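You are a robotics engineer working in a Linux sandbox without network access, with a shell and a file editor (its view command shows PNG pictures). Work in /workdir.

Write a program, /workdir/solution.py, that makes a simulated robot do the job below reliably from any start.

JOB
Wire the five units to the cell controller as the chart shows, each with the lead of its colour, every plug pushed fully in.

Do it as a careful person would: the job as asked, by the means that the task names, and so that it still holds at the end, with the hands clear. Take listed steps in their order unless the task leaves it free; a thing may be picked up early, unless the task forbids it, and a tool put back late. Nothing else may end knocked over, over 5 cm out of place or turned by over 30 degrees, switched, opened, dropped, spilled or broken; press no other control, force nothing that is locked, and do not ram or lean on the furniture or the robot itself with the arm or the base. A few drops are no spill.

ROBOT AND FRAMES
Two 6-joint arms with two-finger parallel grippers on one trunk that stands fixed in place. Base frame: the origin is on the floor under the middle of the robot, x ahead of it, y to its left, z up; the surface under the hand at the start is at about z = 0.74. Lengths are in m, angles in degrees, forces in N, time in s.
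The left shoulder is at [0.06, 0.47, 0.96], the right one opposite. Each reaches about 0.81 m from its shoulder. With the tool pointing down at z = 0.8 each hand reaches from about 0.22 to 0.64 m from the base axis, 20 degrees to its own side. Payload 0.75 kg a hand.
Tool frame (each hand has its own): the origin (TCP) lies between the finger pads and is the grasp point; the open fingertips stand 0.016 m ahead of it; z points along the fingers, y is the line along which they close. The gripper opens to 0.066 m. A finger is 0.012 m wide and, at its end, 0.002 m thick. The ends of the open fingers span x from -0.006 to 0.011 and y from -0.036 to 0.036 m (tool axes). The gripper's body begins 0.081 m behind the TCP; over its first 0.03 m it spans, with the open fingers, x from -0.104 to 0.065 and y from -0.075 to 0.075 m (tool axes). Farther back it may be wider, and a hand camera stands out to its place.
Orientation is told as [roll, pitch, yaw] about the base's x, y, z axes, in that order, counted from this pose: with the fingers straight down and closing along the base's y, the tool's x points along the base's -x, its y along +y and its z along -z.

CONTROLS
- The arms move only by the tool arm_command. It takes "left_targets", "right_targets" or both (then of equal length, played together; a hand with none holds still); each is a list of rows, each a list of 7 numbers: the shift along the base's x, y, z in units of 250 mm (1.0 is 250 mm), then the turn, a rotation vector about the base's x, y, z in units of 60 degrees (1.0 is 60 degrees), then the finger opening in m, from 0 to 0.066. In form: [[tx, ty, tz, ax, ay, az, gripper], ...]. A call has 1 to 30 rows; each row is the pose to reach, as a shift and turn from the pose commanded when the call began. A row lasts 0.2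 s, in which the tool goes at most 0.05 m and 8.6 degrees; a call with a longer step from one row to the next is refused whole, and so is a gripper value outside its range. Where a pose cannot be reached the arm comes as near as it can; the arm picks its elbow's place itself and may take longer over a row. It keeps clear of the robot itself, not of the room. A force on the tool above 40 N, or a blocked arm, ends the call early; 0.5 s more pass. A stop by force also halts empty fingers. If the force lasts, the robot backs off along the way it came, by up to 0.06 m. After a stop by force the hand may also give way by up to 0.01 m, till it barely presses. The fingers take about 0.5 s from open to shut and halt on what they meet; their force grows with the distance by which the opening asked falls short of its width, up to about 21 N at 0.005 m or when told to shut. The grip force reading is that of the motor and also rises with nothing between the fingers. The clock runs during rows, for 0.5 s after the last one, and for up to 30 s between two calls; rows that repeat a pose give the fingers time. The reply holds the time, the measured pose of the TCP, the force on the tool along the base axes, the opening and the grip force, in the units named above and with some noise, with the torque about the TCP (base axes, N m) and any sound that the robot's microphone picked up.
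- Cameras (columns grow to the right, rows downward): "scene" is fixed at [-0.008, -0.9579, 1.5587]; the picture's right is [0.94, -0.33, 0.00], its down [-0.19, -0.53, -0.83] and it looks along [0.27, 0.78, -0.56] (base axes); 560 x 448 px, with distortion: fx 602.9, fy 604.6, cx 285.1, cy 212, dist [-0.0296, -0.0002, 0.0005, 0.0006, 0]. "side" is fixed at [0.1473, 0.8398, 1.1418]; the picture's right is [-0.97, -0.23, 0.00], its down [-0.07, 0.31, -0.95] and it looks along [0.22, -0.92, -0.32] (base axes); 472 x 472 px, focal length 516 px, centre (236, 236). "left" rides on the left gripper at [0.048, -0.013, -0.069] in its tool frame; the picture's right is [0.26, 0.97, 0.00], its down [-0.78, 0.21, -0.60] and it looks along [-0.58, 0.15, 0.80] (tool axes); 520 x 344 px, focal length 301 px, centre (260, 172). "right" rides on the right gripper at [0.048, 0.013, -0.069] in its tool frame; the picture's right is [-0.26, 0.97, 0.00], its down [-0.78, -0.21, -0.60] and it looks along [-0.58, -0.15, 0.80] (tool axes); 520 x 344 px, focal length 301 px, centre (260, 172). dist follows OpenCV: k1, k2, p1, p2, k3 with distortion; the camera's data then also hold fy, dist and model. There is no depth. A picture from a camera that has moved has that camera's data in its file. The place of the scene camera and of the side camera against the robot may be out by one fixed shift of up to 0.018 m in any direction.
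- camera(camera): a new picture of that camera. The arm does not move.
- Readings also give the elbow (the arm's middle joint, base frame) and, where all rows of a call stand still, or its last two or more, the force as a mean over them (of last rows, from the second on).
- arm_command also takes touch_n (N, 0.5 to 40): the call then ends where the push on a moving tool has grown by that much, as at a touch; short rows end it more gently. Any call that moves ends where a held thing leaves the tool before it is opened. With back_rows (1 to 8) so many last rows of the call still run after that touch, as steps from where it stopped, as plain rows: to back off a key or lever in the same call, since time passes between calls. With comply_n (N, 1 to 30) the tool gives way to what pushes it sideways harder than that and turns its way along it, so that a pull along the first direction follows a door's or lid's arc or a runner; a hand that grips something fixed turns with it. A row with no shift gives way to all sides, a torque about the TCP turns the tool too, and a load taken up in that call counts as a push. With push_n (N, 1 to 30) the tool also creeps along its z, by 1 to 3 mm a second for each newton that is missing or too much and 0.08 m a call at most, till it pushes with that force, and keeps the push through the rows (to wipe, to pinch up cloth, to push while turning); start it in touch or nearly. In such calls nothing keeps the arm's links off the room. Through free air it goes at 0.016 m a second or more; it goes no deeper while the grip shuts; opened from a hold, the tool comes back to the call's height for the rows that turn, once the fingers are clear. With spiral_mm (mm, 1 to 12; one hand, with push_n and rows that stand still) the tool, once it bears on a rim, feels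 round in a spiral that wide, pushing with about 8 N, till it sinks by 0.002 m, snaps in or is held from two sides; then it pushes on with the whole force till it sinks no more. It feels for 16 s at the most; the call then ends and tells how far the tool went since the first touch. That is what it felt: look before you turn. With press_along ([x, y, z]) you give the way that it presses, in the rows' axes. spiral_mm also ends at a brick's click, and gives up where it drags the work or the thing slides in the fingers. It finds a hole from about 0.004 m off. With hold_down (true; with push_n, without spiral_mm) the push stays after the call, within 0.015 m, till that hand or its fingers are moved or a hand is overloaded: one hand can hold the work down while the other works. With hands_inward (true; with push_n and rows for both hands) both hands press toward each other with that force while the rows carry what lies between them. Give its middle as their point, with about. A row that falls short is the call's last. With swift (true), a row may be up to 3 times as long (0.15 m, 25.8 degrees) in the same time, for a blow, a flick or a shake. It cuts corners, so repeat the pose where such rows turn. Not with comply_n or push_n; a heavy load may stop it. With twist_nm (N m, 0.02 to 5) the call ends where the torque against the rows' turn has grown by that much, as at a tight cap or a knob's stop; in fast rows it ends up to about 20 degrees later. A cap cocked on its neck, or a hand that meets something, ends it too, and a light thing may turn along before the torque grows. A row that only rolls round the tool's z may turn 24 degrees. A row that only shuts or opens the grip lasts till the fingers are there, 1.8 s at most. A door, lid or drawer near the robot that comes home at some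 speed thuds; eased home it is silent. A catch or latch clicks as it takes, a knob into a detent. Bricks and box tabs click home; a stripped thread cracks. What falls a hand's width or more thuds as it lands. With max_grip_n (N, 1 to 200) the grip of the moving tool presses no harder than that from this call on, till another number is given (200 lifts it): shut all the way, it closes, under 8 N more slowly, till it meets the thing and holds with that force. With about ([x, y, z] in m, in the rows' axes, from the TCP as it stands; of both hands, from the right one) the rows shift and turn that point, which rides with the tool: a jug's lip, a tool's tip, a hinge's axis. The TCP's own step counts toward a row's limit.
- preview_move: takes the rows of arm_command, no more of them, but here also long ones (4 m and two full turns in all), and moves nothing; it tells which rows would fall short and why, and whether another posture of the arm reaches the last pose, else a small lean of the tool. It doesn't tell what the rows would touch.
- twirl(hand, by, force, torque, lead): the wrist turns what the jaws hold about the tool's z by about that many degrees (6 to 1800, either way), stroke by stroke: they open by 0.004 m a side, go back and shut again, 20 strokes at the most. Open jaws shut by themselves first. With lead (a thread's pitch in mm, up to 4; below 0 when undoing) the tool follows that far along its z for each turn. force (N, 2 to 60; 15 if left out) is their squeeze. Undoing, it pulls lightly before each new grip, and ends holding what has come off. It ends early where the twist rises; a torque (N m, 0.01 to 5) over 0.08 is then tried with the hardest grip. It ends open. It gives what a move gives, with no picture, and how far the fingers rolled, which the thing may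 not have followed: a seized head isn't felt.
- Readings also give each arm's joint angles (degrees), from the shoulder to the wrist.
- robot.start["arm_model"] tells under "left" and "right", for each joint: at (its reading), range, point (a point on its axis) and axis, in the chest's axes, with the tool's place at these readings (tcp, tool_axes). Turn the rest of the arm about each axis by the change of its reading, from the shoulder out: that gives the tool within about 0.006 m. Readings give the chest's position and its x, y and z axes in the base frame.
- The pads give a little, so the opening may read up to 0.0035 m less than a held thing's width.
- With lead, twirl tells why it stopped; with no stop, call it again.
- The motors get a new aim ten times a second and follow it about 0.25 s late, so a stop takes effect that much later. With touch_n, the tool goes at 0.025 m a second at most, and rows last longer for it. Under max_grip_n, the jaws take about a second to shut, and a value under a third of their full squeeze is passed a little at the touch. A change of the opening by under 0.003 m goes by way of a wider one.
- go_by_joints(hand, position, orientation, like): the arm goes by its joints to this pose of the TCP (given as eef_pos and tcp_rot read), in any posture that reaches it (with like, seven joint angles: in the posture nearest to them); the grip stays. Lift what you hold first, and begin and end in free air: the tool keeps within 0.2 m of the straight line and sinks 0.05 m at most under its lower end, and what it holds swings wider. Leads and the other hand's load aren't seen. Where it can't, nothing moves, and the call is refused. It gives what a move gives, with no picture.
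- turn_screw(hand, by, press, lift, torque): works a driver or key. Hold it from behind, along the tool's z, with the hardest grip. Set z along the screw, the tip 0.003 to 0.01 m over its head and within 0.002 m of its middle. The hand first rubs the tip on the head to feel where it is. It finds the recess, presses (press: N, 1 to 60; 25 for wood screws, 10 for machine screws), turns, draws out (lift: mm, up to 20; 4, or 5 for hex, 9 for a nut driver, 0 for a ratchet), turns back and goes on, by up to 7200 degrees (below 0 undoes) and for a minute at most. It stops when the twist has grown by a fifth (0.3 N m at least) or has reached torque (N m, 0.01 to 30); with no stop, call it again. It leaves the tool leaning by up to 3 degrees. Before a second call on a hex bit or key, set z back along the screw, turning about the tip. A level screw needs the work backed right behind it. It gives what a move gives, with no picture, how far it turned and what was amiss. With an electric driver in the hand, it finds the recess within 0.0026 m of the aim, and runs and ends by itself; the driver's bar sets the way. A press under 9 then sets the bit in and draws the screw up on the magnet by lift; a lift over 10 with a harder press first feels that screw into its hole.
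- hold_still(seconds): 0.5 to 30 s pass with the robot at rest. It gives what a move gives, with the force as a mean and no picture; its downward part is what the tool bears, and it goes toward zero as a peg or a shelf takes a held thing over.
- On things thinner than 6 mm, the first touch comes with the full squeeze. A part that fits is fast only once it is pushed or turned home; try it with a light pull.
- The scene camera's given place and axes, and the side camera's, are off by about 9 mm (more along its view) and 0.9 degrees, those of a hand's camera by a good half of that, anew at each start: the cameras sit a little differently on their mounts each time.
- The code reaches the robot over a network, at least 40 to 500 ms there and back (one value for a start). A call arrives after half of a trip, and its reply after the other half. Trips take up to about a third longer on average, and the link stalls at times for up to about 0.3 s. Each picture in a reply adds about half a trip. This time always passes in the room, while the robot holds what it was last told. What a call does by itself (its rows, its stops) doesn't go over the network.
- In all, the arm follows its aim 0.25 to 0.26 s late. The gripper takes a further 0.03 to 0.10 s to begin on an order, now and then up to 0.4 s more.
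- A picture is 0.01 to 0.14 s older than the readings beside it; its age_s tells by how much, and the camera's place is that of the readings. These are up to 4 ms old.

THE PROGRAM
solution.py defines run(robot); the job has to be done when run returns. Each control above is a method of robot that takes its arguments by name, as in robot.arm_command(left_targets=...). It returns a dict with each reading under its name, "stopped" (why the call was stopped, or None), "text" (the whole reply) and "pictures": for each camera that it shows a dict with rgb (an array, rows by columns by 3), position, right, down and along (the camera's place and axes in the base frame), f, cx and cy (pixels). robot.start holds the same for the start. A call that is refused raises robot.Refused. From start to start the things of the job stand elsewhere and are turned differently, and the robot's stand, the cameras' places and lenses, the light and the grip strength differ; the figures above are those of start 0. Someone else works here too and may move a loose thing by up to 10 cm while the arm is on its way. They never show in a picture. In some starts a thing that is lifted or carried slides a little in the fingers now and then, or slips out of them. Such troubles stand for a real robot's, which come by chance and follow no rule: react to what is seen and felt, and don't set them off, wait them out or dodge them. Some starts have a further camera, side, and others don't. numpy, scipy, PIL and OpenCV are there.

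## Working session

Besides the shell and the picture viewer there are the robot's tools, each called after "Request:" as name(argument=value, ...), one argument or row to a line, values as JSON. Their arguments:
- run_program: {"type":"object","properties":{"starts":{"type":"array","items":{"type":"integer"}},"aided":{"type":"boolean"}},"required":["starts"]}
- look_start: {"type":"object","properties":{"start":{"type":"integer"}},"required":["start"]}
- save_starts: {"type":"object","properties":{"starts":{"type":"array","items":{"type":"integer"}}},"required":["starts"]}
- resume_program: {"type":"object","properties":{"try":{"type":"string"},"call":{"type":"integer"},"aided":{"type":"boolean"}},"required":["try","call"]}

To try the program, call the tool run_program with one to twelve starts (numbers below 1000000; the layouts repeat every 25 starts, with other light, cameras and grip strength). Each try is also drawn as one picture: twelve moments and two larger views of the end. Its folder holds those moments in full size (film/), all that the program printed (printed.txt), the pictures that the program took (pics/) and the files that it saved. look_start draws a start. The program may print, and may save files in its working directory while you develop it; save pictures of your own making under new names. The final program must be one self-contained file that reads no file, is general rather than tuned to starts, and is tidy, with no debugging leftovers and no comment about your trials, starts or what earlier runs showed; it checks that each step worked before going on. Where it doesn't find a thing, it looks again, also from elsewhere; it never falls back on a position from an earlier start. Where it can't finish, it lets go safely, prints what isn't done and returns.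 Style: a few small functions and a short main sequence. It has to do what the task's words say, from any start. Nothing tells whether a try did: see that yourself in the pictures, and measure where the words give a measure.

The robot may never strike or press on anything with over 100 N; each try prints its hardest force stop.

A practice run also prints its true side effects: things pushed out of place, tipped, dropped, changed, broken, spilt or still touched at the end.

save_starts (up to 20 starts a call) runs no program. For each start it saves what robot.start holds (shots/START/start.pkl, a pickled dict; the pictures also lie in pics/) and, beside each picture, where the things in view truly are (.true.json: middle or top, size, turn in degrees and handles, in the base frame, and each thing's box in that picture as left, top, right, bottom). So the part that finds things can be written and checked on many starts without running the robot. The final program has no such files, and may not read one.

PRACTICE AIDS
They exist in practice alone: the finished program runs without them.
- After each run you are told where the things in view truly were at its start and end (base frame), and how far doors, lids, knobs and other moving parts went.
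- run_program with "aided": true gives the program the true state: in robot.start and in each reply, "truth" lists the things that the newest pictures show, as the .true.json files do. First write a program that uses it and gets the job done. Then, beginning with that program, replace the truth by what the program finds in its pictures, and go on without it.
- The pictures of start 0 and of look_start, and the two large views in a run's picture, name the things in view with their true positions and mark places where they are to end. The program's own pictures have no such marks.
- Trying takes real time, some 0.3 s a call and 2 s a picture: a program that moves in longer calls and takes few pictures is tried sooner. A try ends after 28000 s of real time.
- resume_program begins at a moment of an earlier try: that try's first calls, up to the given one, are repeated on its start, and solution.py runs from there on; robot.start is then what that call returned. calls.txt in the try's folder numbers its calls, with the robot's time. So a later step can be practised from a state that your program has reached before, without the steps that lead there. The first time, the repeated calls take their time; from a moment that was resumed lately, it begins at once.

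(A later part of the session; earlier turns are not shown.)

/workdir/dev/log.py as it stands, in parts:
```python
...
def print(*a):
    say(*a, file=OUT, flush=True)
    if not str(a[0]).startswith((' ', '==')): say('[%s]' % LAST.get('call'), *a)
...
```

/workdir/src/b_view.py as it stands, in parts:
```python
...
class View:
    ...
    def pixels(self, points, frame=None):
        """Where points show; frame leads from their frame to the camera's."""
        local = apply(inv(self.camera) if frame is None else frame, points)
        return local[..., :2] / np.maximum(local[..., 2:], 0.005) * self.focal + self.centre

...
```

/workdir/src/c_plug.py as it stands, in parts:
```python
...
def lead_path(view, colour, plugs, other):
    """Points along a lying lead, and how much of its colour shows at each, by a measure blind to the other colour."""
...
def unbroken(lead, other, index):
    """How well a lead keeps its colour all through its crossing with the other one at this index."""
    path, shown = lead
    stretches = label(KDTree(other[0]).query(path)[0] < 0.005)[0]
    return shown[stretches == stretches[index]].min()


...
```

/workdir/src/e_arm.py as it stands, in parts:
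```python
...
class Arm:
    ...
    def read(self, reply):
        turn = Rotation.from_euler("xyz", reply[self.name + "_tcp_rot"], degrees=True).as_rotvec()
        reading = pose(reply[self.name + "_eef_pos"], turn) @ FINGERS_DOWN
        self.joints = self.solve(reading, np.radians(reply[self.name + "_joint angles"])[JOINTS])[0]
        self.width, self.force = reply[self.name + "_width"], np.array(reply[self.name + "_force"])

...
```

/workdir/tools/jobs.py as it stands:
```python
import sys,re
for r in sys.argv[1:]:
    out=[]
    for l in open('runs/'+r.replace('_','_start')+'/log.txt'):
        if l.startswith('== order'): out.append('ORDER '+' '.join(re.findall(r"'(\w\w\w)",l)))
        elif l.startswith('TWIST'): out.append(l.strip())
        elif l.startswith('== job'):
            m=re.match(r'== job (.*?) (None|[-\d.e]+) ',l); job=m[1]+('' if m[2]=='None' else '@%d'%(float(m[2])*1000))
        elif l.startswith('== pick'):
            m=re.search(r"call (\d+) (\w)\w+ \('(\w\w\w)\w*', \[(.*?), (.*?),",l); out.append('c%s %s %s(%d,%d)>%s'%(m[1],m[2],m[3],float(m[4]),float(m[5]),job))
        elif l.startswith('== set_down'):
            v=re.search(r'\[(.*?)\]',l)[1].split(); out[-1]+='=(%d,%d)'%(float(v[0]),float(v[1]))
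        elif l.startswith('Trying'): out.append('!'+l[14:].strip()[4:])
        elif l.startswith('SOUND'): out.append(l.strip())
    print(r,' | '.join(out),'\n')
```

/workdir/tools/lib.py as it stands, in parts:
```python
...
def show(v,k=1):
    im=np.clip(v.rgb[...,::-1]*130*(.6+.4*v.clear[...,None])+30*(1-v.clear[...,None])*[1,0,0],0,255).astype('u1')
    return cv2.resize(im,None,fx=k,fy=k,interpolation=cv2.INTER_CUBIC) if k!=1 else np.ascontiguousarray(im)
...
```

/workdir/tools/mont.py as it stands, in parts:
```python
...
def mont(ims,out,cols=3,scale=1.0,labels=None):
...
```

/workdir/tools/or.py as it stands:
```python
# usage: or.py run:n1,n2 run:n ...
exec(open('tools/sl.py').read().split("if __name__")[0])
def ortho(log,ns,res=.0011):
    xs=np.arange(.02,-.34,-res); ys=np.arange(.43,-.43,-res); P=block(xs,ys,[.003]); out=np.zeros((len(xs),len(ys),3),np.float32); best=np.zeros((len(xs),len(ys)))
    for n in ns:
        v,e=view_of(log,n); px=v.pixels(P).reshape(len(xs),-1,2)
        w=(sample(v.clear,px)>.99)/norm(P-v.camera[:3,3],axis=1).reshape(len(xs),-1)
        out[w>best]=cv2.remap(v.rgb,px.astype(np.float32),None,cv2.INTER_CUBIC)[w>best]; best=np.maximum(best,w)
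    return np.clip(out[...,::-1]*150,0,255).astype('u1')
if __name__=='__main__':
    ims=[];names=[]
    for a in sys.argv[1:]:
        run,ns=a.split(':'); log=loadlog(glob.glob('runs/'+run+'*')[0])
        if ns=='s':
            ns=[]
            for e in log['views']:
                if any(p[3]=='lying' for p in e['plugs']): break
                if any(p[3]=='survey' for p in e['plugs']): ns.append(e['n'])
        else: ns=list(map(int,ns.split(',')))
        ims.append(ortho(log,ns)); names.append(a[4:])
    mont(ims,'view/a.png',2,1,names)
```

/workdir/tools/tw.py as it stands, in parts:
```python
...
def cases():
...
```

Request:
run_program(
  starts=[225,227,232,233,235,236,237,238,240,246,248,234],
)

```text
start 225: the program ran to its end; ended at 963 s after 566 calls; force stops 0; side effects: none; picture: runs/026_start225/film.png
truly, at the start (base frame, m): blue lead middle [0.335, 0.336, 0.743]; blue plug middle [0.468, 0.364, 0.747], turned -93.0 degrees; blue plug middle [0.464, 0.294, 0.747], turned -93.0 degrees; red lead middle [0.285, 0.129, 0.743]; red plug middle [0.397, 0.206, 0.747], turned -70.0 degrees; red plug middle [0.421, 0.14, 0.747], turned -70.0 degrees; black lead middle [0.319, 0.011, 0.743]; black plug middle [0.446, 0.06, 0.747], turned -83.0 degrees; black plug middle [0.454, -0.009, 0.747], turned -88.0 degrees; yellow lead middle [0.334, -0.071, 0.743]; yellow plug middle [0.47, -0.067, 0.747], turned -102.0 degrees; yellow plug middle [0.454, -0.135, 0.747], turned -103.0 degrees; green lead middle [0.319, -0.281, 0.743]; green plug middle [0.441, -0.22, 0.747], turned -79.0 degrees; green plug middle [0.455, -0.289, 0.747], turned -79.0 degrees; wiring chart middle [0.722, -0.021, 0.873], turned -94.0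 degrees
truly, at the end (base frame, m): blue lead middle [0.365, -0.025, 0.757]; blue plug middle [0.481, 0.105, 0.782], turned -91.0 degrees; blue plug middle [0.48, -0.17, 0.781], turned -90.0 degrees; red lead middle [0.355, 0.247, 0.756]; red plug middle [0.48, 0.35, 0.782], turned -91.0 degrees; red plug middle [0.481, 0.155, 0.782], turned -91.0 degrees; black lead middle [0.375, -0.159, 0.759]; black plug middle [0.48, 0.004, 0.782], turned -88.0 degrees; black plug middle [0.48, -0.32, 0.781], turned -90.0 degrees; yellow lead middle [0.355, 0.142, 0.756]; yellow plug middle [0.481, 0.245, 0.781], turned -90.0 degrees; yellow plug middle [0.48, 0.055, 0.781], turned -88.0 degrees; green lead middle [0.353, -0.164, 0.753]; green plug middle [0.48, -0.095, 0.781], turned -90.0 degrees; green plug middle [0.48, -0.245, 0.781], turned -90.0 degrees
truly, parts that move: brown mailer right inner wall turns from 90 (shut) to 0 (open) degrees: 0 at the start, 0 to 0 on the way, 0 at the end
[36] TWIST -2.0 16 ['black', 'yellow']
[565] CHECKED 0 [] {'24 V': 10.0, 'SUPPLY': 9.6, 'OUT 1': 10.0, 'IN 2': 9.4, 'STOP': 9.0, 'OUT 3': 9.0, 'LAMP': 9.2, 'HORN': 10.0, 'IN 1': 10.0, 'DOOR': 9.3}
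sim s 963 calls 566 real s 2796 cpu 209

start 227: the program ran to its end; ended at 1019 s after 601 calls; force stops 0; side effects: none; picture: runs/026_start227/film.png
truly, at the start (base frame, m): blue lead middle [0.273, 0.205, 0.743]; blue plug middle [0.378, 0.292, 0.747], turned -64.0 degrees; blue plug middle [0.407, 0.227, 0.747], turned -66.0 degrees; red lead middle [0.298, 0.117, 0.744]; red plug middle [0.446, 0.175, 0.747], turned -79.0 degrees; red plug middle [0.406, 0.101, 0.747], turned -69.0 degrees; black lead middle [0.35, 0.016, 0.743]; black plug middle [0.484, 0.029, 0.747], turned -91.0 degrees; black plug middle [0.477, -0.038, 0.747], turned -104.0 degrees; yellow lead middle [0.321, -0.186, 0.743]; yellow plug middle [0.456, -0.167, 0.747], turned -96.0 degrees; yellow plug middle [0.448, -0.236, 0.747], turned -96.0 degrees; green lead middle [0.302, -0.386, 0.743]; green plug middle [0.422, -0.32, 0.747], turned -76.0 degrees; green plug middle [0.439, -0.388, 0.747], turned -76.0 degrees
truly, at the end (base frame, m): blue lead middle [0.415, -0.074, 0.757]; blue plug middle [0.53, 0.055, 0.781], turned -91.0 degrees; blue plug middle [0.53, -0.22, 0.781], turned -90.0 degrees; red lead middle [0.406, 0.211, 0.756]; red plug middle [0.53, 0.3, 0.782], turned -90.0 degrees; red plug middle [0.53, 0.105, 0.781], turned -90.0 degrees; black lead middle [0.426, -0.206, 0.759]; black plug middle [0.531, -0.044, 0.782], turned -92.0 degrees; black plug middle [0.531, -0.37, 0.782], turned -90.0 degrees; yellow lead middle [0.405, 0.092, 0.755]; yellow plug middle [0.53, 0.195, 0.781], turned -90.0 degrees; yellow plug middle [0.531, 0.005, 0.782], turned -89.0 degrees; green lead middle [0.403, -0.214, 0.753]; green plug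 middle [0.53, -0.145, 0.781], turned -89.0 degrees; green plug middle [0.53, -0.295, 0.781], turned -89.0 degrees
truly, parts that move: brown mailer right inner wall turns from 90 (shut) to 0 (open) degrees: 0 at the start, 0 to 0 on the way, 0 at the end
[34] TWIST 2.0 15 ['blue', 'red']
[36] TWIST 2.0 16 ['red', 'black']
[600] CHECKED 0 [] {'OUT 1': 9.2, 'SUPPLY': 10.0, '24 V': 10.0, 'IN 2': 10.0, 'STOP': 9.2, 'OUT 3': 9.2, 'LAMP': 9.6, 'HORN': 10.0, 'IN 1': 9.5, 'DOOR': 9.8}
sim s 1018 calls 601 real s 2899 cpu 226

start 232: the program ran to its end; ended at 832 s after 535 calls; force stops 0; side effects: none; picture: runs/026_start232/film.png
truly, at the start (base frame, m): blue lead middle [0.293, 0.273, 0.743]; blue plug middle [0.426, 0.302, 0.747], turned -93.0 degrees; blue plug middle [0.423, 0.232, 0.747], turned -93.0 degrees; red lead middle [0.281, 0.123, 0.743]; red plug middle [0.412, 0.162, 0.747], turned -88.0 degrees; red plug middle [0.412, 0.092, 0.748], turned -89.0 degrees; black lead middle [0.351, 0.026, 0.743]; black plug middle [0.485, 0.007, 0.747], turned -114.0 degrees; black plug middle [0.458, -0.057, 0.747], turned -116.0 degrees; yellow lead middle [0.326, -0.218, 0.743]; yellow plug middle [0.456, -0.179, 0.747], turned -88.0 degrees; yellow plug middle [0.458, -0.249, 0.747], turned -88.0 degrees; green lead middle [0.274, -0.382, 0.743]; green plug middle [0.382, -0.299, 0.747], turned -67.0 degrees; green plug middle [0.409, -0.364, 0.747], turned -67.0 degrees
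truly, at the end (base frame, m): blue lead middle [0.416, -0.074, 0.757]; blue plug middle [0.53, 0.055, 0.782], turned -91.0 degrees; blue plug middle [0.53, -0.22, 0.781], turned -90.0 degrees; red lead middle [0.405, 0.197, 0.756]; red plug middle [0.53, 0.3, 0.782], turned -91.0 degrees; red plug middle [0.531, 0.105, 0.782], turned -91.0 degrees; black lead middle [0.426, -0.206, 0.759]; black plug middle [0.529, -0.044, 0.782], turned -92.0 degrees; black plug middle [0.53, -0.37, 0.781], turned -89.0 degrees; yellow lead middle [0.405, 0.092, 0.756]; yellow plug middle [0.531, 0.195, 0.782], turned -90.0 degrees; yellow plug middle [0.53, 0.005, 0.781], turned -89.0 degrees; green lead middle [0.403, -0.234, 0.754]; green plug middle [0.53, -0.145, 0.781], turned -89.0 degrees; green plug middle [0.53, -0.295, 0.781], turned -89.0 degrees
truly, parts that move: brown mailer right inner wall turns from 90 (shut) to 0 (open) degrees: 0 at the start, 0 to 0 on the way, 0 at the end
[534] CHECKED 0 [] {'24 V': 10.0, 'SUPPLY': 9.8, 'OUT 1': 8.8, 'IN 2': 8.8, 'STOP': 9.5, 'LAMP': 9.2, 'OUT 3': 8.8, 'HORN': 10.0, 'IN 1': 9.9, 'DOOR': 9.4}
sim s 832 calls 535 real s 2546 cpu 190

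start 233: the program ran to its end; ended at 2882 s after 1348 calls; force stops 0; side effects: none; picture: runs/026_start233/film.png
truly, at the start (base frame, m): blue lead middle [0.312, 0.369, 0.743]; blue plug middle [0.447, 0.351, 0.747], turned -113.0 degrees; blue plug middle [0.42, 0.286, 0.747], turned -113.0 degrees; red lead middle [0.298, 0.202, 0.743]; red plug middle [0.431, 0.232, 0.747], turned -92.0 degrees; red plug middle [0.429, 0.162, 0.747], turned -92.0 degrees; black lead middle [0.374, 0.095, 0.743]; black plug middle [0.517, 0.108, 0.747], turned -120.0 degrees; black plug middle [0.482, 0.047, 0.747], turned -120.0 degrees; yellow lead middle [0.376, -0.086, 0.743]; yellow plug middle [0.489, -0.009, 0.747], turned -70.0 degrees; yellow plug middle [0.513, -0.075, 0.747], turned -71.0 degrees; green lead middle [0.361, -0.205, 0.743]; green plug middle [0.496, -0.184, 0.747], turned -96.0 degrees; green plug middle [0.488, -0.254, 0.747], turned -96.0 degrees
truly, at the end (base frame, m): blue lead middle [0.417, -0.019, 0.756]; blue plug middle [0.531, 0.105, 0.782], turned -91.0 degrees; blue plug middle [0.53, -0.169, 0.781], turned -92.0 degrees; red lead middle [0.408, 0.236, 0.756]; red plug middle [0.531, 0.35, 0.782], turned -89.0 degrees; red plug middle [0.531, 0.155, 0.782], turned -90.0 degrees; black lead middle [0.462, -0.13, 0.759]; black plug middle [0.53, 0.005, 0.782], turned -91.0 degrees; black plug middle [0.53, -0.319, 0.782], turned -89.0 degrees; yellow lead middle [0.431, 0.069, 0.763]; yellow plug middle [0.529, 0.244, 0.782], turned -88.0 degrees; yellow plug middle [0.409, -0.029, 0.757], turned -52.0 degrees; green lead middle [0.444, -0.103, 0.763]; green plug middle [0.53, -0.095, 0.781], turned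 -90.0 degrees; green plug middle [0.53, -0.244, 0.782], turned -94.0 degrees
truly, parts that move: brown mailer right inner wall turns from 90 (shut) to 0 (open) degrees: 0 at the start, 0 to 0 on the way, 0 at the end
[421] Trying again: the black plug did not go into OUT 1
[490] Trying again: the yellow lead is out of reach
[496] Trying again: the yellow plug hangs nose down
[514] Trying again: the yellow plug could not be gripped
[523] Trying again: the yellow lead is out of reach
[533] Trying again: the yellow lead is out of reach
[539] Trying again: the yellow plug is not where it was
[678] Trying again: the yellow plug hangs nose down
[697] SOUND pop
[710] CHECKED 0 ['IN 2', 'OUT 3'] {'24 V': 10.0, 'SUPPLY': 10.0, 'STOP': 7.4, 'LAMP': 10.0, 'OUT 3': 10.0, 'OUT 1': 9.5, 'HORN': 10.0, 'IN 1': 10.0, 'DOOR': 9.7}
[758] Trying again: the yellow plug is not where it was
[766] Trying again: the yellow plug is not where it was
[771] Trying again: the yellow lead is out of reach
[777] Trying again: the yellow plug is not where it was
[806] Trying again: no loose plug was found
[834] Trying again: no loose plug was found
[852] Trying again: the yellow plug is not where it was
[856] Trying again: the yellow plug is not where it was
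[884] Trying again: no loose plug was found
[892] Trying again: the yellow plug lies the other way round
[895] Trying again: the yellow plug is not where it was
[924] Trying again: no loose plug was found
[952] Trying again: no loose plug was found
[980] Trying again: no loose plug was found
[1008] Trying again: no loose plug was found
[1036] Trying again: no loose plug was found
[1064] Trying again: no loose plug was found
[1092] Trying again: no loose plug was found
[1120] Trying again: no loose plug was found
[1148] Trying again: no loose plug was found
[1176] Trying again: no loose plug was found
[1204] Trying again: no loose plug was found
[1232] Trying again: no loose plug was found
[1260] Trying again: no loose plug was found
[1288] Trying again: no loose plug was found
[1316] Trying again: no loose plug was found
[1344] Trying again: no loose plug was found
[1348] Trying again: the yellow lead is out of reach
[1348] Not done: no plug is fully in at IN 2
sim s 2881 calls 1348 real s 5955 cpu 596

start 235: the program ran to its end; ended at 968 s after 538 calls; force stops 0; side effects: none; picture: runs/026_start235/film.png
truly, at the start (base frame, m): blue lead middle [0.278, 0.19, 0.744]; blue plug middle [0.355, 0.307, 0.747], turned -51.0 degrees; blue plug middle [0.401, 0.242, 0.748], turned -42.0 degrees; red lead middle [0.357, 0.128, 0.743]; red plug middle [0.489, 0.166, 0.747], turned -89.0 degrees; red plug middle [0.489, 0.096, 0.747], turned -89.0 degrees; black lead middle [0.364, -0.001, 0.743]; black plug middle [0.5, 0.008, 0.747], turned -101.0 degrees; black plug middle [0.486, -0.061, 0.747], turned -101.0 degrees; yellow lead middle [0.378, -0.167, 0.746]; yellow plug middle [0.512, -0.182, 0.747], turned -113.0 degrees; yellow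 plug middle [0.485, -0.246, 0.747], turned -113.0 degrees; green lead middle [0.286, -0.257, 0.743]; green plug middle [0.42, -0.232, 0.747], turned -94.0 degrees; green plug middle [0.415, -0.301, 0.747], turned -94.0 degrees
truly, at the end (base frame, m): blue lead middle [0.415, -0.078, 0.758]; blue plug middle [0.53, 0.055, 0.781], turned -90.0 degrees; blue plug middle [0.53, -0.22, 0.781], turned -89.0 degrees; red lead middle [0.405, 0.196, 0.756]; red plug middle [0.53, 0.3, 0.781], turned -90.0 degrees; red plug middle [0.531, 0.105, 0.781], turned -90.0 degrees; black lead middle [0.425, -0.207, 0.76]; black plug middle [0.53, -0.045, 0.782], turned -90.0 degrees; black plug middle [0.53, -0.37, 0.783], turned -90.0 degrees; yellow lead middle [0.407, 0.09, 0.759]; yellow plug middle [0.53, 0.195, 0.781], turned -90.0 degrees; yellow plug middle [0.53, 0.004, 0.782], turned -88.0 degrees; green lead middle [0.403, -0.234, 0.754]; green plug middle [0.53, -0.146, 0.781], turned -88.0 degrees; green plug middle [0.53, -0.295, 0.781], turned -89.0 degrees
truly, parts that move: brown mailer right inner wall turns from 90 (shut) to 0 (open) degrees: 0 at the start, 0 to 0 on the way, 0 at the end
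[516] CHECKED 0 [] {'24 V': 10.0, 'SUPPLY': 10.0, 'OUT 1': 9.1, 'IN 2': 9.7, 'STOP': 8.3, 'LAMP': 9.7, 'OUT 3': 9.4, 'HORN': 10.0, 'IN 1': 9.5, 'DOOR': 9.6}
[537] CHECKED 0 [] {'24 V': 10.0, 'SUPPLY': 10.0, 'OUT 1': 8.8, 'IN 2': 9.8, 'STOP': 9.0, 'LAMP': 9.7, 'OUT 3': 9.4, 'HORN': 10.0, 'IN 1': 9.6, 'DOOR': 9.6}
sim s 968 calls 538 real s 2738 cpu 191

start 236: the program ran to its end; ended at 882 s after 512 calls; force stops 1, the hardest at 40 N; side effects: none; picture: runs/026_start236/film.png
truly, at the start (base frame, m): blue lead middle [0.301, 0.22, 0.743]; blue plug middle [0.436, 0.199, 0.747], turned -114.0 degrees; blue plug middle [0.407, 0.135, 0.747], turned -114.0 degrees; red lead middle [0.379, 0.127, 0.743]; red plug middle [0.515, 0.136, 0.747], turned -101.0 degrees; red plug middle [0.502, 0.067, 0.747], turned -101.0 degrees; black lead middle [0.332, -0.12, 0.743]; black plug middle [0.461, -0.075, 0.747], turned -86.0 degrees; black plug middle [0.466, -0.145, 0.747], turned -86.0 degrees; yellow lead middle [0.379, -0.26, 0.743]; yellow plug middle [0.515, -0.251, 0.747], turned -101.0 degrees; yellow plug middle [0.501, -0.319, 0.747], turned -101.0 degrees; green lead middle [0.309, -0.401, 0.743]; green plug middle [0.436, -0.351, 0.747], turned -84.0 degrees; green plug middle [0.444, -0.421, 0.747], turned -84.0 degrees
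truly, at the end (base frame, m): blue lead middle [0.45, -0.132, 0.767]; blue plug middle [0.53, -0.045, 0.782], turned -92.0 degrees; blue plug middle [0.53, -0.32, 0.781], turned -91.0 degrees; red lead middle [0.445, 0.061, 0.766]; red plug middle [0.53, 0.199, 0.782], turned -87.0 degrees; red plug middle [0.53, 0.006, 0.781], turned -93.0 degrees; black lead middle [0.426, -0.307, 0.758]; black plug middle [0.53, -0.145, 0.781], turned -89.0 degrees; black plug middle [0.53, -0.47, 0.781], turned -89.0 degrees; yellow lead middle [0.408, -0.018, 0.754]; yellow plug middle [0.53, 0.095, 0.781], turned -91.0 degrees; yellow plug middle [0.53, -0.095, 0.781], turned -90.0 degrees; green lead middle [0.404, -0.333, 0.753]; green plug middle [0.53, -0.245, 0.781], turned -91.0 degrees; green plug middle [0.53, -0.395, 0.781], turned -89.0 degrees
truly, parts that move: brown mailer right inner wall turns from 90 (shut) to 0 (open) degrees: 0 at the start, 0 to 0 on the way, 0 at the end
[250] STOP stopped in row 3 (right hand): the force on the tool passed its limit at 40 N (the readings are from after the stop); the commanded pose is now the measured one
[490] CHECKED 0 [] {'24 V': 9.3, 'SUPPLY': 10.0, 'OUT 1': 9.3, 'IN 2': 9.5, 'STOP': 9.2, 'LAMP': 9.3, 'OUT 3': 8.4, 'HORN': 9.9, 'IN 1': 9.8, 'DOOR': 10.0}
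[511] CHECKED 0 [] {'24 V': 9.4, 'SUPPLY': 10.0, 'OUT 1': 8.9, 'IN 2': 9.4, 'STOP': 9.0, 'LAMP': 9.3, 'OUT 3': 8.9, 'HORN': 10.0, 'IN 1': 9.8, 'DOOR': 10.0}
sim s 882 calls 512 real s 2675 cpu 190

start 237: the program ran to its end; ended at 1235 s after 762 calls; force stops 0; side effects: none; picture: runs/026_start237/film.png
truly, at the start (base frame, m): blue lead middle [0.338, 0.42, 0.743]; blue plug middle [0.474, 0.421, 0.747], turned -105.0 degrees; blue plug middle [0.457, 0.353, 0.747], turned -105.0 degrees; red lead middle [0.304, 0.102, 0.743]; red plug middle [0.418, 0.176, 0.747], turned -72.0 degrees; red plug middle [0.44, 0.11, 0.747], turned -72.0 degrees; black lead middle [0.326, -0.015, 0.743]; black plug middle [0.447, 0.048, 0.747], turned -77.0 degrees; black plug middle [0.461, -0.019, 0.747], turned -81.0 degrees; yellow lead middle [0.305, -0.106, 0.743]; yellow plug middle [0.441, -0.118, 0.747], turned -107.0 degrees; yellow plug middle [0.418, -0.183, 0.747], turned -110.0 degrees; green lead middle [0.294, -0.26, 0.743]; green plug middle [0.427, -0.287, 0.747], turned -116.0 degrees; green plug middle [0.396, -0.35, 0.747], turned -116.0 degrees
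truly, at the end (base frame, m): blue lead middle [0.365, -0.023, 0.763]; blue plug middle [0.481, 0.105, 0.782], turned -91.0 degrees; blue plug middle [0.48, -0.17, 0.781], turned -90.0 degrees; red lead middle [0.355, 0.255, 0.757]; red plug middle [0.481, 0.35, 0.782], turned -90.0 degrees; red plug middle [0.481, 0.156, 0.782], turned -92.0 degrees; black lead middle [0.396, -0.159, 0.767]; black plug middle [0.481, -0.32, 0.781], turned -90.0 degrees; black plug middle [0.48, 0.005, 0.782], turned -91.0 degrees; yellow lead middle [0.355, 0.143, 0.757]; yellow plug middle [0.481, 0.245, 0.782], turned -91.0 degrees; yellow plug middle [0.481, 0.055, 0.782], turned -91.0 degrees; green lead middle [0.353, -0.164, 0.754]; green plug middle [0.48, -0.095, 0.781], turned -89.0 degrees; green plug middle [0.48, -0.245, 0.781], turned -90.0 degrees
truly, parts that move: brown mailer right inner wall turns from 90 (shut) to 0 (open) degrees: 0 at the start, 0 to 0 on the way, 0 at the end
[40] TWIST 2.0 18 ['black', 'yellow']
[257] Trying again: another lead was caught with the yellow plug
[287] Trying again: another lead was caught with the yellow plug
[313] Trying again: another lead was caught with the yellow plug
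[329] Trying again: the yellow plug had to be moved by its lead
[463] Trying again: the black plug could not be gripped
[605] Trying again: the black plug could not be gripped
[761] CHECKED 0 [] {'SUPPLY': 9.6, '24 V': 10.0, 'OUT 3': 9.4, 'LAMP': 10.0, 'OUT 1': 9.6, 'IN 2': 10.0, 'STOP': 9.2, 'HORN': 10.0, 'IN 1': 10.0, 'DOOR': 9.6}
sim s 1235 calls 762 real s 3422 cpu 273

start 238: the program ran to its end; ended at 931 s after 587 calls; force stops 0; side effects: none; picture: runs/026_start238/film.png
truly, at the start (base frame, m): blue lead middle [0.356, 0.252, 0.743]; blue plug middle [0.46, 0.34, 0.747], turned -65.0 degrees; blue plug middle [0.491, 0.276, 0.747], turned -64.0 degrees; red lead middle [0.313, 0.218, 0.743]; red plug middle [0.448, 0.203, 0.748], turned -109.0 degrees; red plug middle [0.423, 0.138, 0.747], turned -111.0 degrees; black lead middle [0.373, 0.0, 0.743]; black plug middle [0.476, 0.018, 0.747], turned -62.0 degrees; black plug middle [0.509, -0.044, 0.747], turned -62.0 degrees; yellow lead middle [0.285, -0.056, 0.743]; yellow plug middle [0.419, -0.081, 0.747], turned -115.0 degrees; yellow plug middle [0.389, -0.144, 0.747], turned -115.0 degrees; green lead middle [0.343, -0.348, 0.743]; green plug middle [0.437, -0.249, 0.747], turned -58.0 degrees; green plug middle [0.474, -0.309, 0.747], turned -58.0 degrees
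truly, at the end (base frame, m): blue lead middle [0.415, -0.026, 0.758]; blue plug middle [0.53, 0.105, 0.781], turned -91.0 degrees; blue plug middle [0.53, -0.17, 0.781], turned -89.0 degrees; red lead middle [0.405, 0.246, 0.756]; red plug middle [0.53, 0.35, 0.781], turned -90.0 degrees; red plug middle [0.53, 0.155, 0.781], turned -90.0 degrees; black lead middle [0.428, -0.149, 0.761]; black plug middle [0.531, 0.005, 0.782], turned -89.0 degrees; black plug middle [0.531, -0.32, 0.782], turned -89.0 degrees; yellow lead middle [0.405, 0.143, 0.756]; yellow plug middle [0.53, 0.245, 0.781], turned -91.0 degrees; yellow plug middle [0.531, 0.055, 0.782], turned -90.0 degrees; green lead middle [0.403, -0.165, 0.754]; green plug middle [0.53, -0.095, 0.781], turned -89.0 degrees; green plug middle [0.53, -0.245, 0.781], turned -89.0 degrees
[30] TWIST 2.0 13 ['blue', 'red']
[565] CHECKED 0 [] {'24 V': 9.9, 'SUPPLY': 9.6, 'IN 2': 10.0, 'STOP': 8.4, 'OUT 3': 9.1, 'LAMP': 9.2, 'OUT 1': 9.8, 'HORN': 10.0, 'IN 1': 9.5, 'DOOR': 9.6}
[586] CHECKED 0 [] {'24 V': 9.9, 'SUPPLY': 9.9, 'IN 2': 10.0, 'STOP': 8.9, 'OUT 3': 9.2, 'LAMP': 9.4, 'OUT 1': 9.8, 'HORN': 10.0, 'IN 1': 9.6, 'DOOR': 9.6}
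sim s 930 calls 587 real s 2771 cpu 212

start 240: the program ran to its end; ended at 1018 s after 626 calls; force stops 0; side effects: none; picture: runs/026_start240/film.png
truly, at the start (base frame, m): blue lead middle [0.335, 0.169, 0.743]; blue plug middle [0.467, 0.2, 0.747], turned -92.0 degrees; blue plug middle [0.465, 0.13, 0.747], turned -92.0 degrees; red lead middle [0.305, 0.055, 0.743]; red plug middle [0.437, 0.093, 0.747], turned -88.0 degrees; red plug middle [0.438, 0.023, 0.747], turned -91.0 degrees; black lead middle [0.306, -0.02, 0.743]; black plug middle [0.442, -0.015, 0.747], turned -103.0 degrees; black plug middle [0.426, -0.083, 0.747], turned -104.0 degrees; yellow lead middle [0.322, -0.236, 0.743]; yellow plug middle [0.456, -0.208, 0.747], turned -94.0 degrees; yellow plug middle [0.45, -0.277, 0.747], turned -99.0 degrees; green lead middle [0.298, -0.293, 0.744]; green plug middle [0.427, -0.332, 0.747], turned -121.0 degrees; green plug middle [0.393, -0.393, 0.747], turned -121.0 degrees; wiring chart middle [0.709, -0.045, 0.873], turned -78.0 degrees
truly, at the end (base frame, m): blue lead middle [0.365, -0.186, 0.757]; blue plug middle [0.48, -0.045, 0.781], turned -90.0 degrees; blue plug middle [0.481, -0.32, 0.782], turned -90.0 degrees; red lead middle [0.356, 0.093, 0.756]; red plug middle [0.48, 0.2, 0.781], turned -90.0 degrees; red plug middle [0.48, 0.005, 0.781], turned -90.0 degrees; black lead middle [0.376, -0.307, 0.76]; black plug middle [0.481, -0.145, 0.782], turned -90.0 degrees; black plug middle [0.48, -0.47, 0.781], turned -90.0 degrees; yellow lead middle [0.355, 0.003, 0.755]; yellow plug middle [0.48, 0.095, 0.781], turned -90.0 degrees; yellow plug middle [0.48, -0.095, 0.781], turned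 -90.0 degrees; green lead middle [0.353, -0.329, 0.755]; green plug middle [0.48, -0.245, 0.781], turned -90.0 degrees; green plug middle [0.481, -0.395, 0.782], turned -90.0 degrees
truly, parts that move: brown mailer right inner wall turns from 90 (shut) to 0 (open) degrees: 0 at the start, 0 to 0 on the way, 0 at the end
[38] TWIST -2.0 17 ['red', 'black']
[625] CHECKED 0 [] {'24 V': 9.8, 'SUPPLY': 10.0, 'LAMP': 10.0, 'OUT 3': 9.7, 'OUT 1': 10.0, 'STOP': 9.6, 'IN 2': 9.7, 'HORN': 10.0, 'DOOR': 10.0, 'IN 1': 9.7}
sim s 1018 calls 626 real s 2978 cpu 227

start 246: the program ran to its end; ended at 876 s after 530 calls; force stops 0; side effects: none; picture: runs/026_start246/film.png
truly, at the start (base frame, m): blue lead middle [0.344, 0.194, 0.743]; blue plug middle [0.443, 0.288, 0.747], turned -61.0 degrees; blue plug middle [0.476, 0.226, 0.747], turned -61.0 degrees; red lead middle [0.27, 0.022, 0.743]; red plug middle [0.396, 0.059, 0.747], turned -89.0 degrees; red plug middle [0.407, -0.008, 0.747], turned -93.0 degrees; black lead middle [0.366, -0.001, 0.743]; black plug middle [0.502, 0.013, 0.747], turned -99.0 degrees; black plug middle [0.49, -0.056, 0.747], turned -98.0 degrees; yellow lead middle [0.339, -0.199, 0.743]; yellow plug middle [0.459, -0.133, 0.747], turned -76.0 degrees; yellow plug middle [0.476, -0.201, 0.747], turned -76.0 degrees; green lead middle [0.264, -0.234, 0.743]; green plug middle [0.387, -0.291, 0.748], turned -128.0 degrees; green plug middle [0.344, -0.346, 0.747], turned -128.0 degrees; wiring chart middle [0.752, 0.026, 0.873], turned -96.0 degrees
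truly, at the end (base frame, m): blue lead middle [0.415, -0.077, 0.757]; blue plug middle [0.53, 0.055, 0.781], turned -91.0 degrees; blue plug middle [0.53, -0.22, 0.781], turned -88.0 degrees; red lead middle [0.405, 0.207, 0.756]; red plug middle [0.531, 0.3, 0.781], turned -90.0 degrees; red plug middle [0.531, 0.105, 0.781], turned -90.0 degrees; black lead middle [0.426, -0.206, 0.759]; black plug middle [0.531, -0.045, 0.782], turned -91.0 degrees; black plug middle [0.531, -0.37, 0.782], turned -90.0 degrees; yellow lead middle [0.405, 0.106, 0.756]; yellow plug middle [0.53, 0.195, 0.781], turned -90.0 degrees; yellow plug middle [0.531, 0.005, 0.781], turned -90.0 degrees; green lead middle [0.404, -0.21, 0.754]; green plug middle [0.53, -0.145, 0.781], turned -90.0 degrees; green plug middle [0.53, -0.295, 0.781], turned -90.0 degrees
truly, parts that move: brown mailer right inner wall turns from 90 (shut) to 0 (open) degrees: 0 at the start, 0 to 0 on the way, 0 at the end
[529] CHECKED 0 [] {'SUPPLY': 10.0, '24 V': 10.0, 'STOP': 9.6, 'OUT 3': 9.6, 'LAMP': 10.0, 'OUT 1': 10.0, 'IN 2': 9.7, 'HORN': 10.0, 'IN 1': 9.6, 'DOOR': 9.6}
sim s 876 calls 530 real s 2761 cpu 192

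start 248: the program ran to its end; ended at 1160 s after 620 calls; force stops 0; side effects: none; picture: runs/026_start248/film.png
truly, at the start (base frame, m): blue lead middle [0.314, 0.199, 0.744]; blue plug middle [0.415, 0.292, 0.747], turned -61.0 degrees; blue plug middle [0.445, 0.23, 0.747], turned -64.0 degrees; red lead middle [0.29, 0.118, 0.745]; red plug middle [0.415, 0.166, 0.748], turned -82.0 degrees; red plug middle [0.428, 0.097, 0.747], turned -86.0 degrees; black lead middle [0.361, 0.106, 0.743]; black plug middle [0.497, 0.129, 0.747], turned -96.0 degrees; black plug middle [0.486, 0.06, 0.747], turned -91.0 degrees; yellow lead middle [0.298, -0.175, 0.743]; yellow plug middle [0.427, -0.134, 0.747], turned -87.0 degrees; yellow plug middle [0.431, -0.204, 0.747], turned -87.0 degrees; green lead middle [0.36, -0.274, 0.743]; green plug middle [0.502, -0.257, 0.747], turned -117.0 degrees; green plug middle [0.47, -0.319, 0.747], turned -117.0 degrees; wiring chart middle [0.724, -0.041, 0.873], turned -93.0 degrees
truly, at the end (base frame, m): blue lead middle [0.415, -0.077, 0.756]; blue plug middle [0.53, 0.055, 0.781], turned -90.0 degrees; blue plug middle [0.53, -0.22, 0.781], turned -90.0 degrees; red lead middle [0.476, 0.121, 0.766]; red plug middle [0.53, 0.299, 0.782], turned -86.0 degrees; red plug middle [0.53, 0.104, 0.782], turned -87.0 degrees; black lead middle [0.461, -0.17, 0.761]; black plug middle [0.53, -0.044, 0.782], turned -94.0 degrees; black plug middle [0.531, -0.37, 0.782], turned -91.0 degrees; yellow lead middle [0.405, 0.102, 0.755]; yellow plug middle [0.53, 0.195, 0.781], turned -90.0 degrees; yellow plug middle [0.53, 0.005, 0.781], turned -90.0 degrees; green lead middle [0.406, -0.241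, 0.753]; green plug middle [0.53, -0.145, 0.781], turned -90.0 degrees; green plug middle [0.53, -0.295, 0.781], turned -89.0 degrees
truly, parts that move: brown mailer right inner wall turns from 90 (shut) to 0 (open) degrees: 0 at the start, 0 to 0 on the way, 0 at the end
[377] Trying again: the black plug could not be gripped
[457] Trying again: the yellow plug was out of reach
[473] Trying again: the yellow plug could not be gripped
[619] CHECKED 0 [] {'24 V': 9.6, 'SUPPLY': 10.0, 'STOP': 9.1, 'OUT 3': 9.4, 'LAMP': 9.4, 'HORN': 10.0, 'OUT 1': 9.2, 'IN 2': 9.8, 'IN 1': 9.6, 'DOOR': 9.8}
sim s 1160 calls 620 real s 3244 cpu 222

start 234: the program ran to its end; ended at 1056 s after 641 calls; force stops 0; side effects: none; picture: runs/026_start234/film.png
truly, at the start (base frame, m): blue lead middle [0.293, 0.323, 0.743]; blue plug middle [0.396, 0.413, 0.747], turned -65.0 degrees; blue plug middle [0.426, 0.349, 0.747], turned -66.0 degrees; red lead middle [0.288, 0.249, 0.743]; red plug middle [0.423, 0.231, 0.747], turned -111.0 degrees; red plug middle [0.397, 0.166, 0.747], turned -112.0 degrees; black lead middle [0.276, 0.002, 0.744]; black plug middle [0.381, 0.09, 0.747], turned -66.0 degrees; black plug middle [0.409, 0.025, 0.748], turned -64.0 degrees; yellow lead middle [0.278, -0.025, 0.743]; yellow plug middle [0.42, -0.021, 0.747], turned -104.0 degrees; yellow plug middle [0.39, -0.087, 0.747], turned -97.0 degrees; green lead middle [0.284, -0.167, 0.743]; green plug middle [0.42, -0.176, 0.747], turned -109.0 degrees; green plug middle [0.397, -0.242, 0.747], turned -109.0 degrees; wiring chart middle [0.717, 0.11, 0.873], turned -96.0 degrees
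truly, at the end (base frame, m): blue lead middle [0.365, 0.023, 0.757]; blue plug middle [0.481, 0.155, 0.782], turned -90.0 degrees; blue plug middle [0.48, -0.12, 0.781], turned -89.0 degrees; red lead middle [0.355, 0.304, 0.756]; red plug middle [0.481, 0.4, 0.782], turned -90.0 degrees; red plug middle [0.48, 0.205, 0.781], turned -90.0 degrees; black lead middle [0.376, -0.106, 0.759]; black plug middle [0.481, 0.055, 0.782], turned -90.0 degrees; black plug middle [0.481, -0.27, 0.781], turned -90.0 degrees; yellow lead middle [0.355, 0.192, 0.756]; yellow plug middle [0.48, 0.295, 0.781], turned -90.0 degrees; yellow plug middle [0.481, 0.105, 0.782], turned -90.0 degrees; green lead middle [0.353, -0.111, 0.754]; green plug middle [0.48, -0.045, 0.781], turned -89.0 degrees; green plug middle [0.48, -0.195, 0.781], turned -90.0 degrees
truly, parts that move: brown mailer right inner wall turns from 90 (shut) to 0 (open) degrees: 0 at the start, 0 to 0 on the way, 0 at the end
[32] TWIST -2.0 14 ['blue', 'red']
[640] CHECKED 0 [] {'SUPPLY': 10.0, '24 V': 9.7, 'OUT 3': 9.1, 'LAMP': 9.7, 'OUT 1': 10.0, 'IN 2': 9.9, 'STOP': 9.1, 'HORN': 10.0, 'IN 1': 10.0, 'DOOR': 9.7}
sim s 1056 calls 641 real s 3154 cpu 217
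```

```bash
cd /workdir; python tools/jobs.py 026_233 026_236 026_237 026_248 | cut -c1-2600; cat tools/hi.py
```

```text
026_233 ORDER red gre bla yel blu | c44 l bla(-27,77)>OUT@1000=(-170,63) | c67 l blu(-98,321)>IN@1000=(-90,411) | c90 l blu(-125,256)>DOOR@356=(-90,356) | c111 l red(-116,132)>24 V | c141 l red(-114,202)>SUPPLY | c173 r yel(-56,-38)>STOP=(-210,32) | c196 l yel(-211,32)>STOP | c237 r yel(-31,-104)>IN@2000=(-210,33) | c262 l yel(-210,33)>IN@2000=(-90,157) | c284 r gre(-92,-214)>LAMP | c317 l gre(-133,-27)>OUT@3000=(-210,-61) | c341 r gre(-217,-65)>OUT@3000 | c374 l bla(-63,17)>HORN@-80=(-210,-66) | c395 l bla(-151,65)>OUT@1000=(-210,-11) | !black plug did not go into OUT 1 | c423 l bla(-198,-14)>OUT@1000 | c457 r bla(-147,-48)>HORN | !yellow lead is out of reach | c494 r yel(-104,-64)>IN@2000 | !yellow plug hangs nose down | c499 r yel(-108,-69)>IN@2000 | !yellow plug could not be gripped | !yellow lead is out of reach | !yellow lead is out of reach | c537 r yel(-92,-47)>IN@2000 | !yellow plug is not where it was | c548 l blu(-88,357)>DOOR@14=(-210,70) | c572 l blu(-78,405)>IN@1000=(-130,153) | c595 l blu(-205,71)>DOOR@14=(-210,0) | c616 l blu(-127,153)>IN@1000 | c645 r blu(-210,-2)>DOOR | c676 r yel(-96,-67)>IN@2000 | !yellow plug hangs nose down | c680 r yel(-103,-74)>IN@2000=(-150,-38) | SOUND pop | c726 r gre(-57,-66)>OUT@3000 | c756 l yel(-126,-43)>IN@2000 | !yellow plug is not where it was | c764 r yel(-136,-63)>IN@2000 | !yellow plug is not where it was | !yellow lead is out of reach | c775 r yel(-134,-66)>IN@2000 | !yellow plug is not where it was | !oose plug was found | !oose plug was found | c850 l yel(-126,-43)>IN@2000 | !yellow plug is not where it was | c854 l yel(-163,-83)>IN@2000 | !yellow plug is not where it was | !oose plug was found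 | c890 l yel(-162,-83)>IN@2000 | !yellow plug lies the other way round | c892 r yel(-142,-67)>IN@2000 | !yellow plug is not where it was | !oose plug was found | !oose plug was found | !oose plug was found | !oose plug was found | !oose plug was found | !oose plug was found | !oose plug was found | !oose plug was found | !oose plug was found | !oose plug was found | !oose plug was found | !oose plug was found | !oose plug was found | !oose plug was found | !oose plug was found | !oose plug was found | !yellow lead is out of reach 

026_236 ORDER red yel gre bla blu | c40 l blu(-110,319)>IN@1000=(-90,411) | c63 l blu(-138,255)>DOOR@355=(-90,355) | c84 l red(-43,186)>24 V | c113 l red(-30,256)>SUPPLY | c146 r bla(-78,-25)>HORN@-80=(-90,-66) | c168 r bla(-84,45)>OUT@1000 | c201 r yel(-30,-130)>STOP@80=(-190,94) | c223 r yel(-38,-196)>IN@2000 | c255 l yel(-186,94)>STOP | c288 r gre(-102,-302)>LAMP | c318 r gre(-109,-232)>OUT@3000 | c347 r bla(-88,-67)>HORN | c381 l blu(-83,347)>DOOR@25=(-210,25) | c403 l blu(-78,414)>IN@1000 | c452 r blu(-205,28)>DOOR 

026_237 TWIST 2.0 18 ['black', 'yellow'] | c46 l bla(-47,19)>OUT@1000=(-90,-13) | c70 r yel(-54,-147)>STOP@-14=(-107,-45) | c93 r bla(-33,-49)>HORN@-9=(-83,10) | ORDER red gre yel bla blu | c118 l blu(-21,391)>IN@1000=(-90,411) | c141 l blu(-38,324)>DOOR@354=(-90,354) | c162 l red(-77,146)>SUPPLY | c193 l red(-54,80)>24 V | c235 l yel(-106,-45)>STOP@119 | !her lead was caught with the yellow plug | c262 l yel(-111,-34)>STOP@119 | !her lead was caught with the yellow plug | c292 l yel(-108,-46)>STOP@120 | !her lead was caught with the yellow plug | !yellow plug had to be moved by its lead | c334 l yel(-155,-52)>STOP@121=(-150,107) | c361 r yel(-69,-210)>IN@2000=(-170,53) | c382 r gre(-68,-317)>OUT@3000 | c412 r gre(-99,-380)>LAMP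 | c453 r bla(-90,-13)>HORN@-80 | !black plug could not be gripped | c470 r bla(-90,-12)>HORN@-80=(-90,-80) | c496 l bla(-90,12)>OUT@1000 | c526 l yel(-166,50)>IN@2000 | c558 l yel(-149,104)>STOP | c591 r bla(-83,-79)>HORN | !black plug could not be gripped | c610 r bla(-82,-80)>HORN | c662 l blu(-90,352)>DOOR@14=(-150,-13) | c684 l blu(-86,398)>IN@1000 | c722 r blu(-145,-13)>DOOR 

026_248 ORDER red gre bla yel blu | c36 l bla(-58,80)>HORN@-64=(-210,-50) | c59 l bla(-47,149)>OUT@1000=(-190,4) | c83 l blu(-130,312)>IN@1000=(-130,411) | c106 l blu(-100,250)>DOOR@356=(-90,356) | c128 l red(-116,114)>24 V | c157 l red(-131,186)>SUPPLY | c189 r yel(-117,-113)>STOP@109=(-130,53) | c213 r yel(-107,-178)>IN@2000=(-110,-1) | c235 l yel(-129,54)>STOP | c276 r yel(-105,-3)>IN@2000=(-130,45) | c297 r gre(-43,-236)>OUT@3000 | c335 r gre(-75,-299)>LAMP | c367 r bla(-207,-52)>HORN@-80 | !black plug could not be gripped | c380 r bla(-207,-54)>HORN | c413 l bla(-33,-2)>OUT@1000 | !yellow plug was out of reach | c460 r yel(-124,15)>IN@2000 | !yellow plug could not be gripped | c480 r yel(-124,15)>IN@2000 | c520 l blu(-90,356)>DOOR@19=(-190,6) | c542 l blu(-123,409)>IN@1000 | c582 r blu(-183,11)>DOOR 

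# usage: hi.py run [from to]: the high views as plans, one per job
exec(open('tools/or.py').read().split("if __name__=='__main__':\n    ims")[0].replace("'__main__'","'x'"))
log=loadlog('runs/'+sys.argv[1]); a,b=(list(map(int,sys.argv[2:4]))+[0,9999])[:2] if len(sys.argv)>2 else (0,9999)
groups=[[]]
for e in log['views']:
    if e['camera'][2,3]>.3 and a<=e['call']<=b: groups[-1].append(e['n'])
    elif groups[-1]: groups.append([])
groups=[g for g in groups if g and g[0]>8][:18]
mont([ortho(log,g,.0016) for g in groups],'view/a.png',3,1,['%d c%d'%(g[0],log['views'][g[0]]['call']) for g in groups])
```

```bash
cd /workdir && python tools/hi.py 026_start233 0 500
```

```text
(no output)
```

View /workdir/view/a.png

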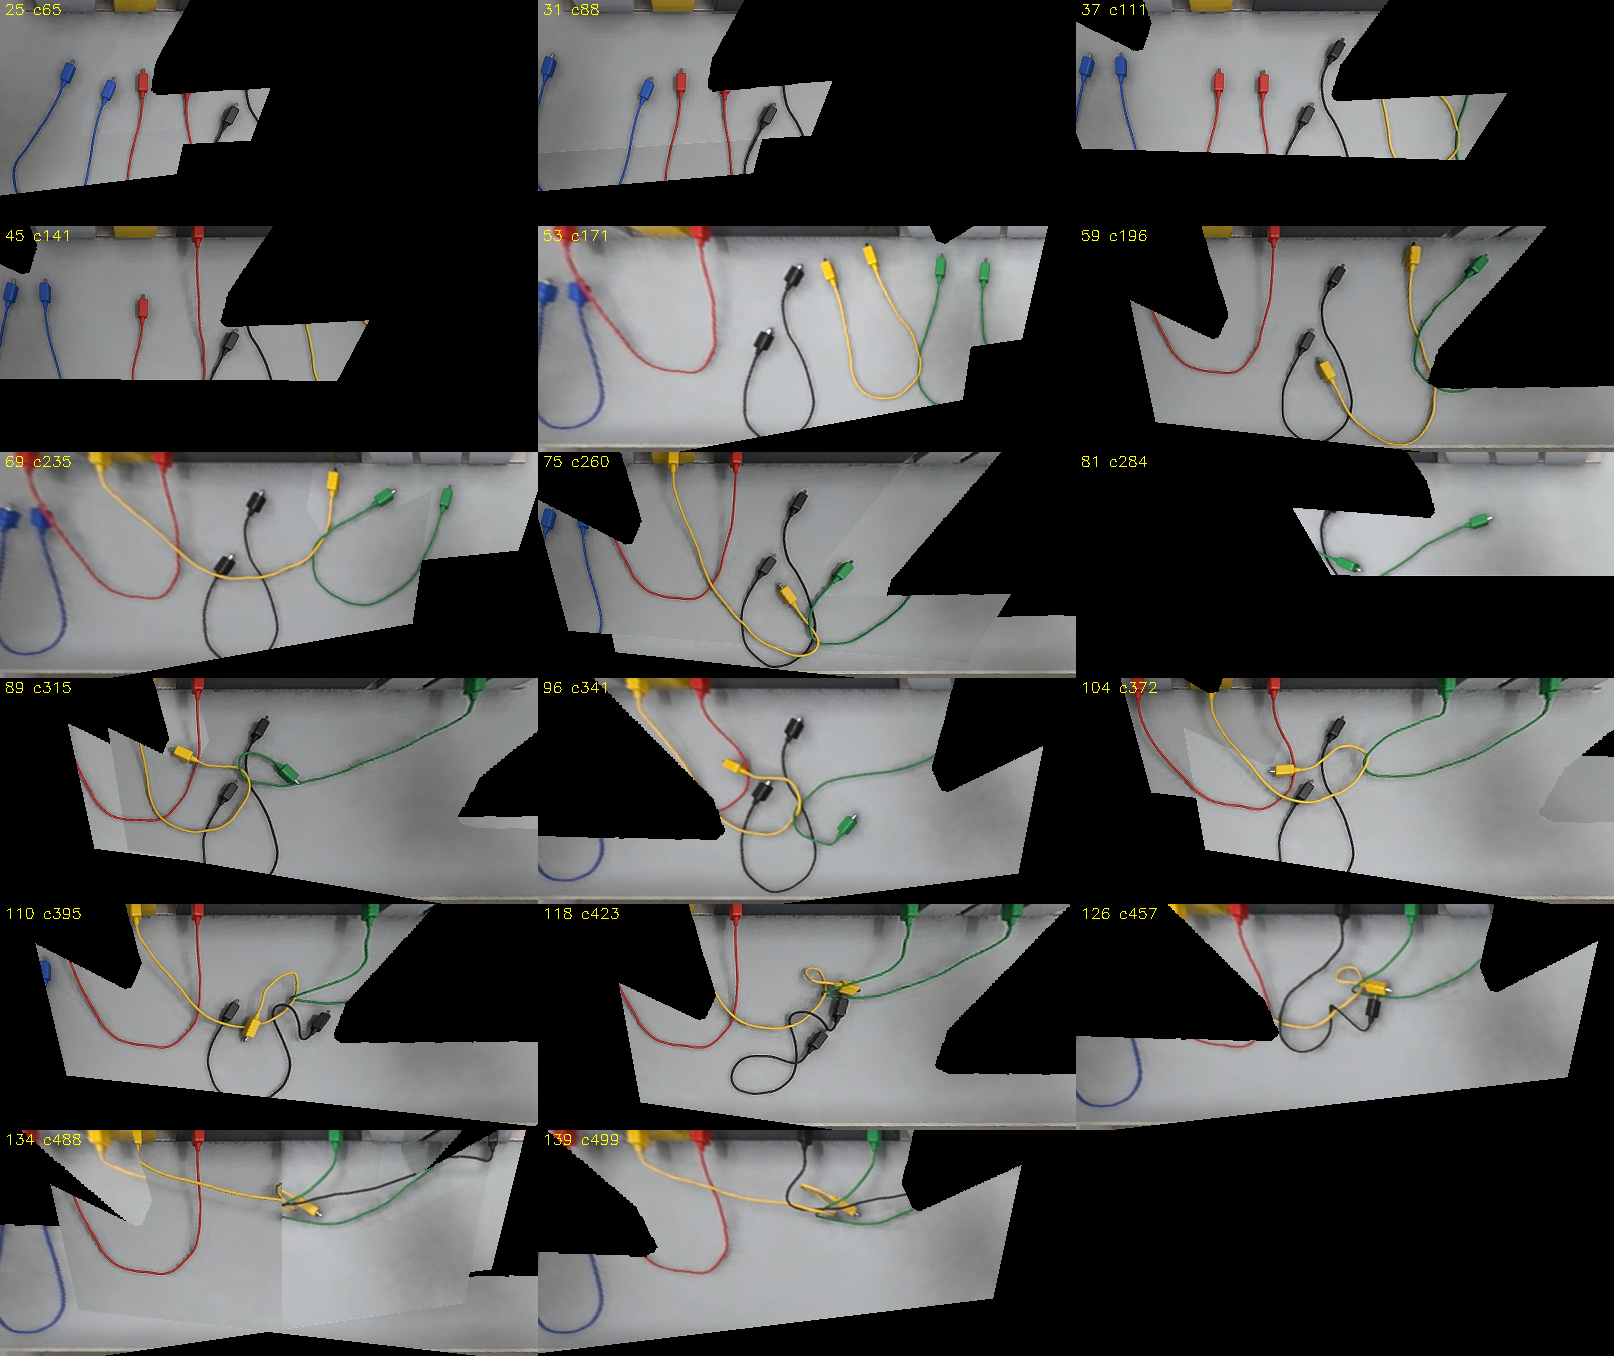

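```bash
cd /workdir && grep -h -i "twist" runs/026_start233/log.txt; cat > /tmp/t.py <<'E'
exec(open('tools/tw.py').read().rsplit('if __name__',1)[0])
ims=[];names=[]
for name,t,v,leads in cases():
    if int(name[4:])%25!=8 or leads[0][0]!='yellow' or min(len(l[1]) for l in leads)<2: continue
    one, other = (lead_path(v, *lead, mate[0]) for lead, mate in permutations(leads)); out=[]
    d=norm(one[0][:-1, None] - other[0][:-1], axis=2)
    for i, j in zip(*np.nonzero(d< 0.005)):
        (a, b), (c, e) = one[0][i:i + 2], other[0][j:j + 2]
        turn = np.cross(b - a, e - c)[2]
        shares = np.cross(c - a, [e - c, b - a])[:, 2] / (turn + 1e-15)
        if shares.min() >= 0 and shares.max() < 1: out.append('%+d(%d,%d) %.2f/%.2f'%(np.sign(turn),a[0]*1000,a[1]*1000,unbroken(one, other, i), unbroken(other, one, j)))
    print(name,t,out, 'close', (d.min(1)<.005).sum()*1.2)
    u=v.pixels(one[0][:-1][d.min(1)<.005].mean(0)).round().astype(int); v.clear[:]=1; im=show(v)
    ims.append(cv2.resize(cv2.getRectSubPix(im,(70,90),tuple(map(float,u))),None,fx=6,fy=6,interpolation=cv2.INTER_CUBIC)); names.append(name)
mont(ims,'view/a.png',4,1,names)
E
python /tmp/t.py
```

```text
 twist 0 15 ['blue', 'red']
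 twist 0 16 ['red', 'black']
 twist 0 17 ['black', 'yellow']
 twist 0.0 18 ['yellow', 'green']
020_133 0.0 ['-1(-195,-180) 0.72/0.12', '+1(-210,-179) 0.72/0.12'] close 45.6
023_183 0.0 ['-1(-190,-180) 0.70/0.08', '+1(-211,-179) 0.70/0.08'] close 45.6
024_208 0.0 ['-1(-193,-180) 0.72/0.08', '+1(-210,-179) 0.72/0.08'] close 45.6
026_233 0.0 ['-1(-192,-180) 0.77/0.13', '+1(-212,-179) 0.77/0.13'] close 45.6
```

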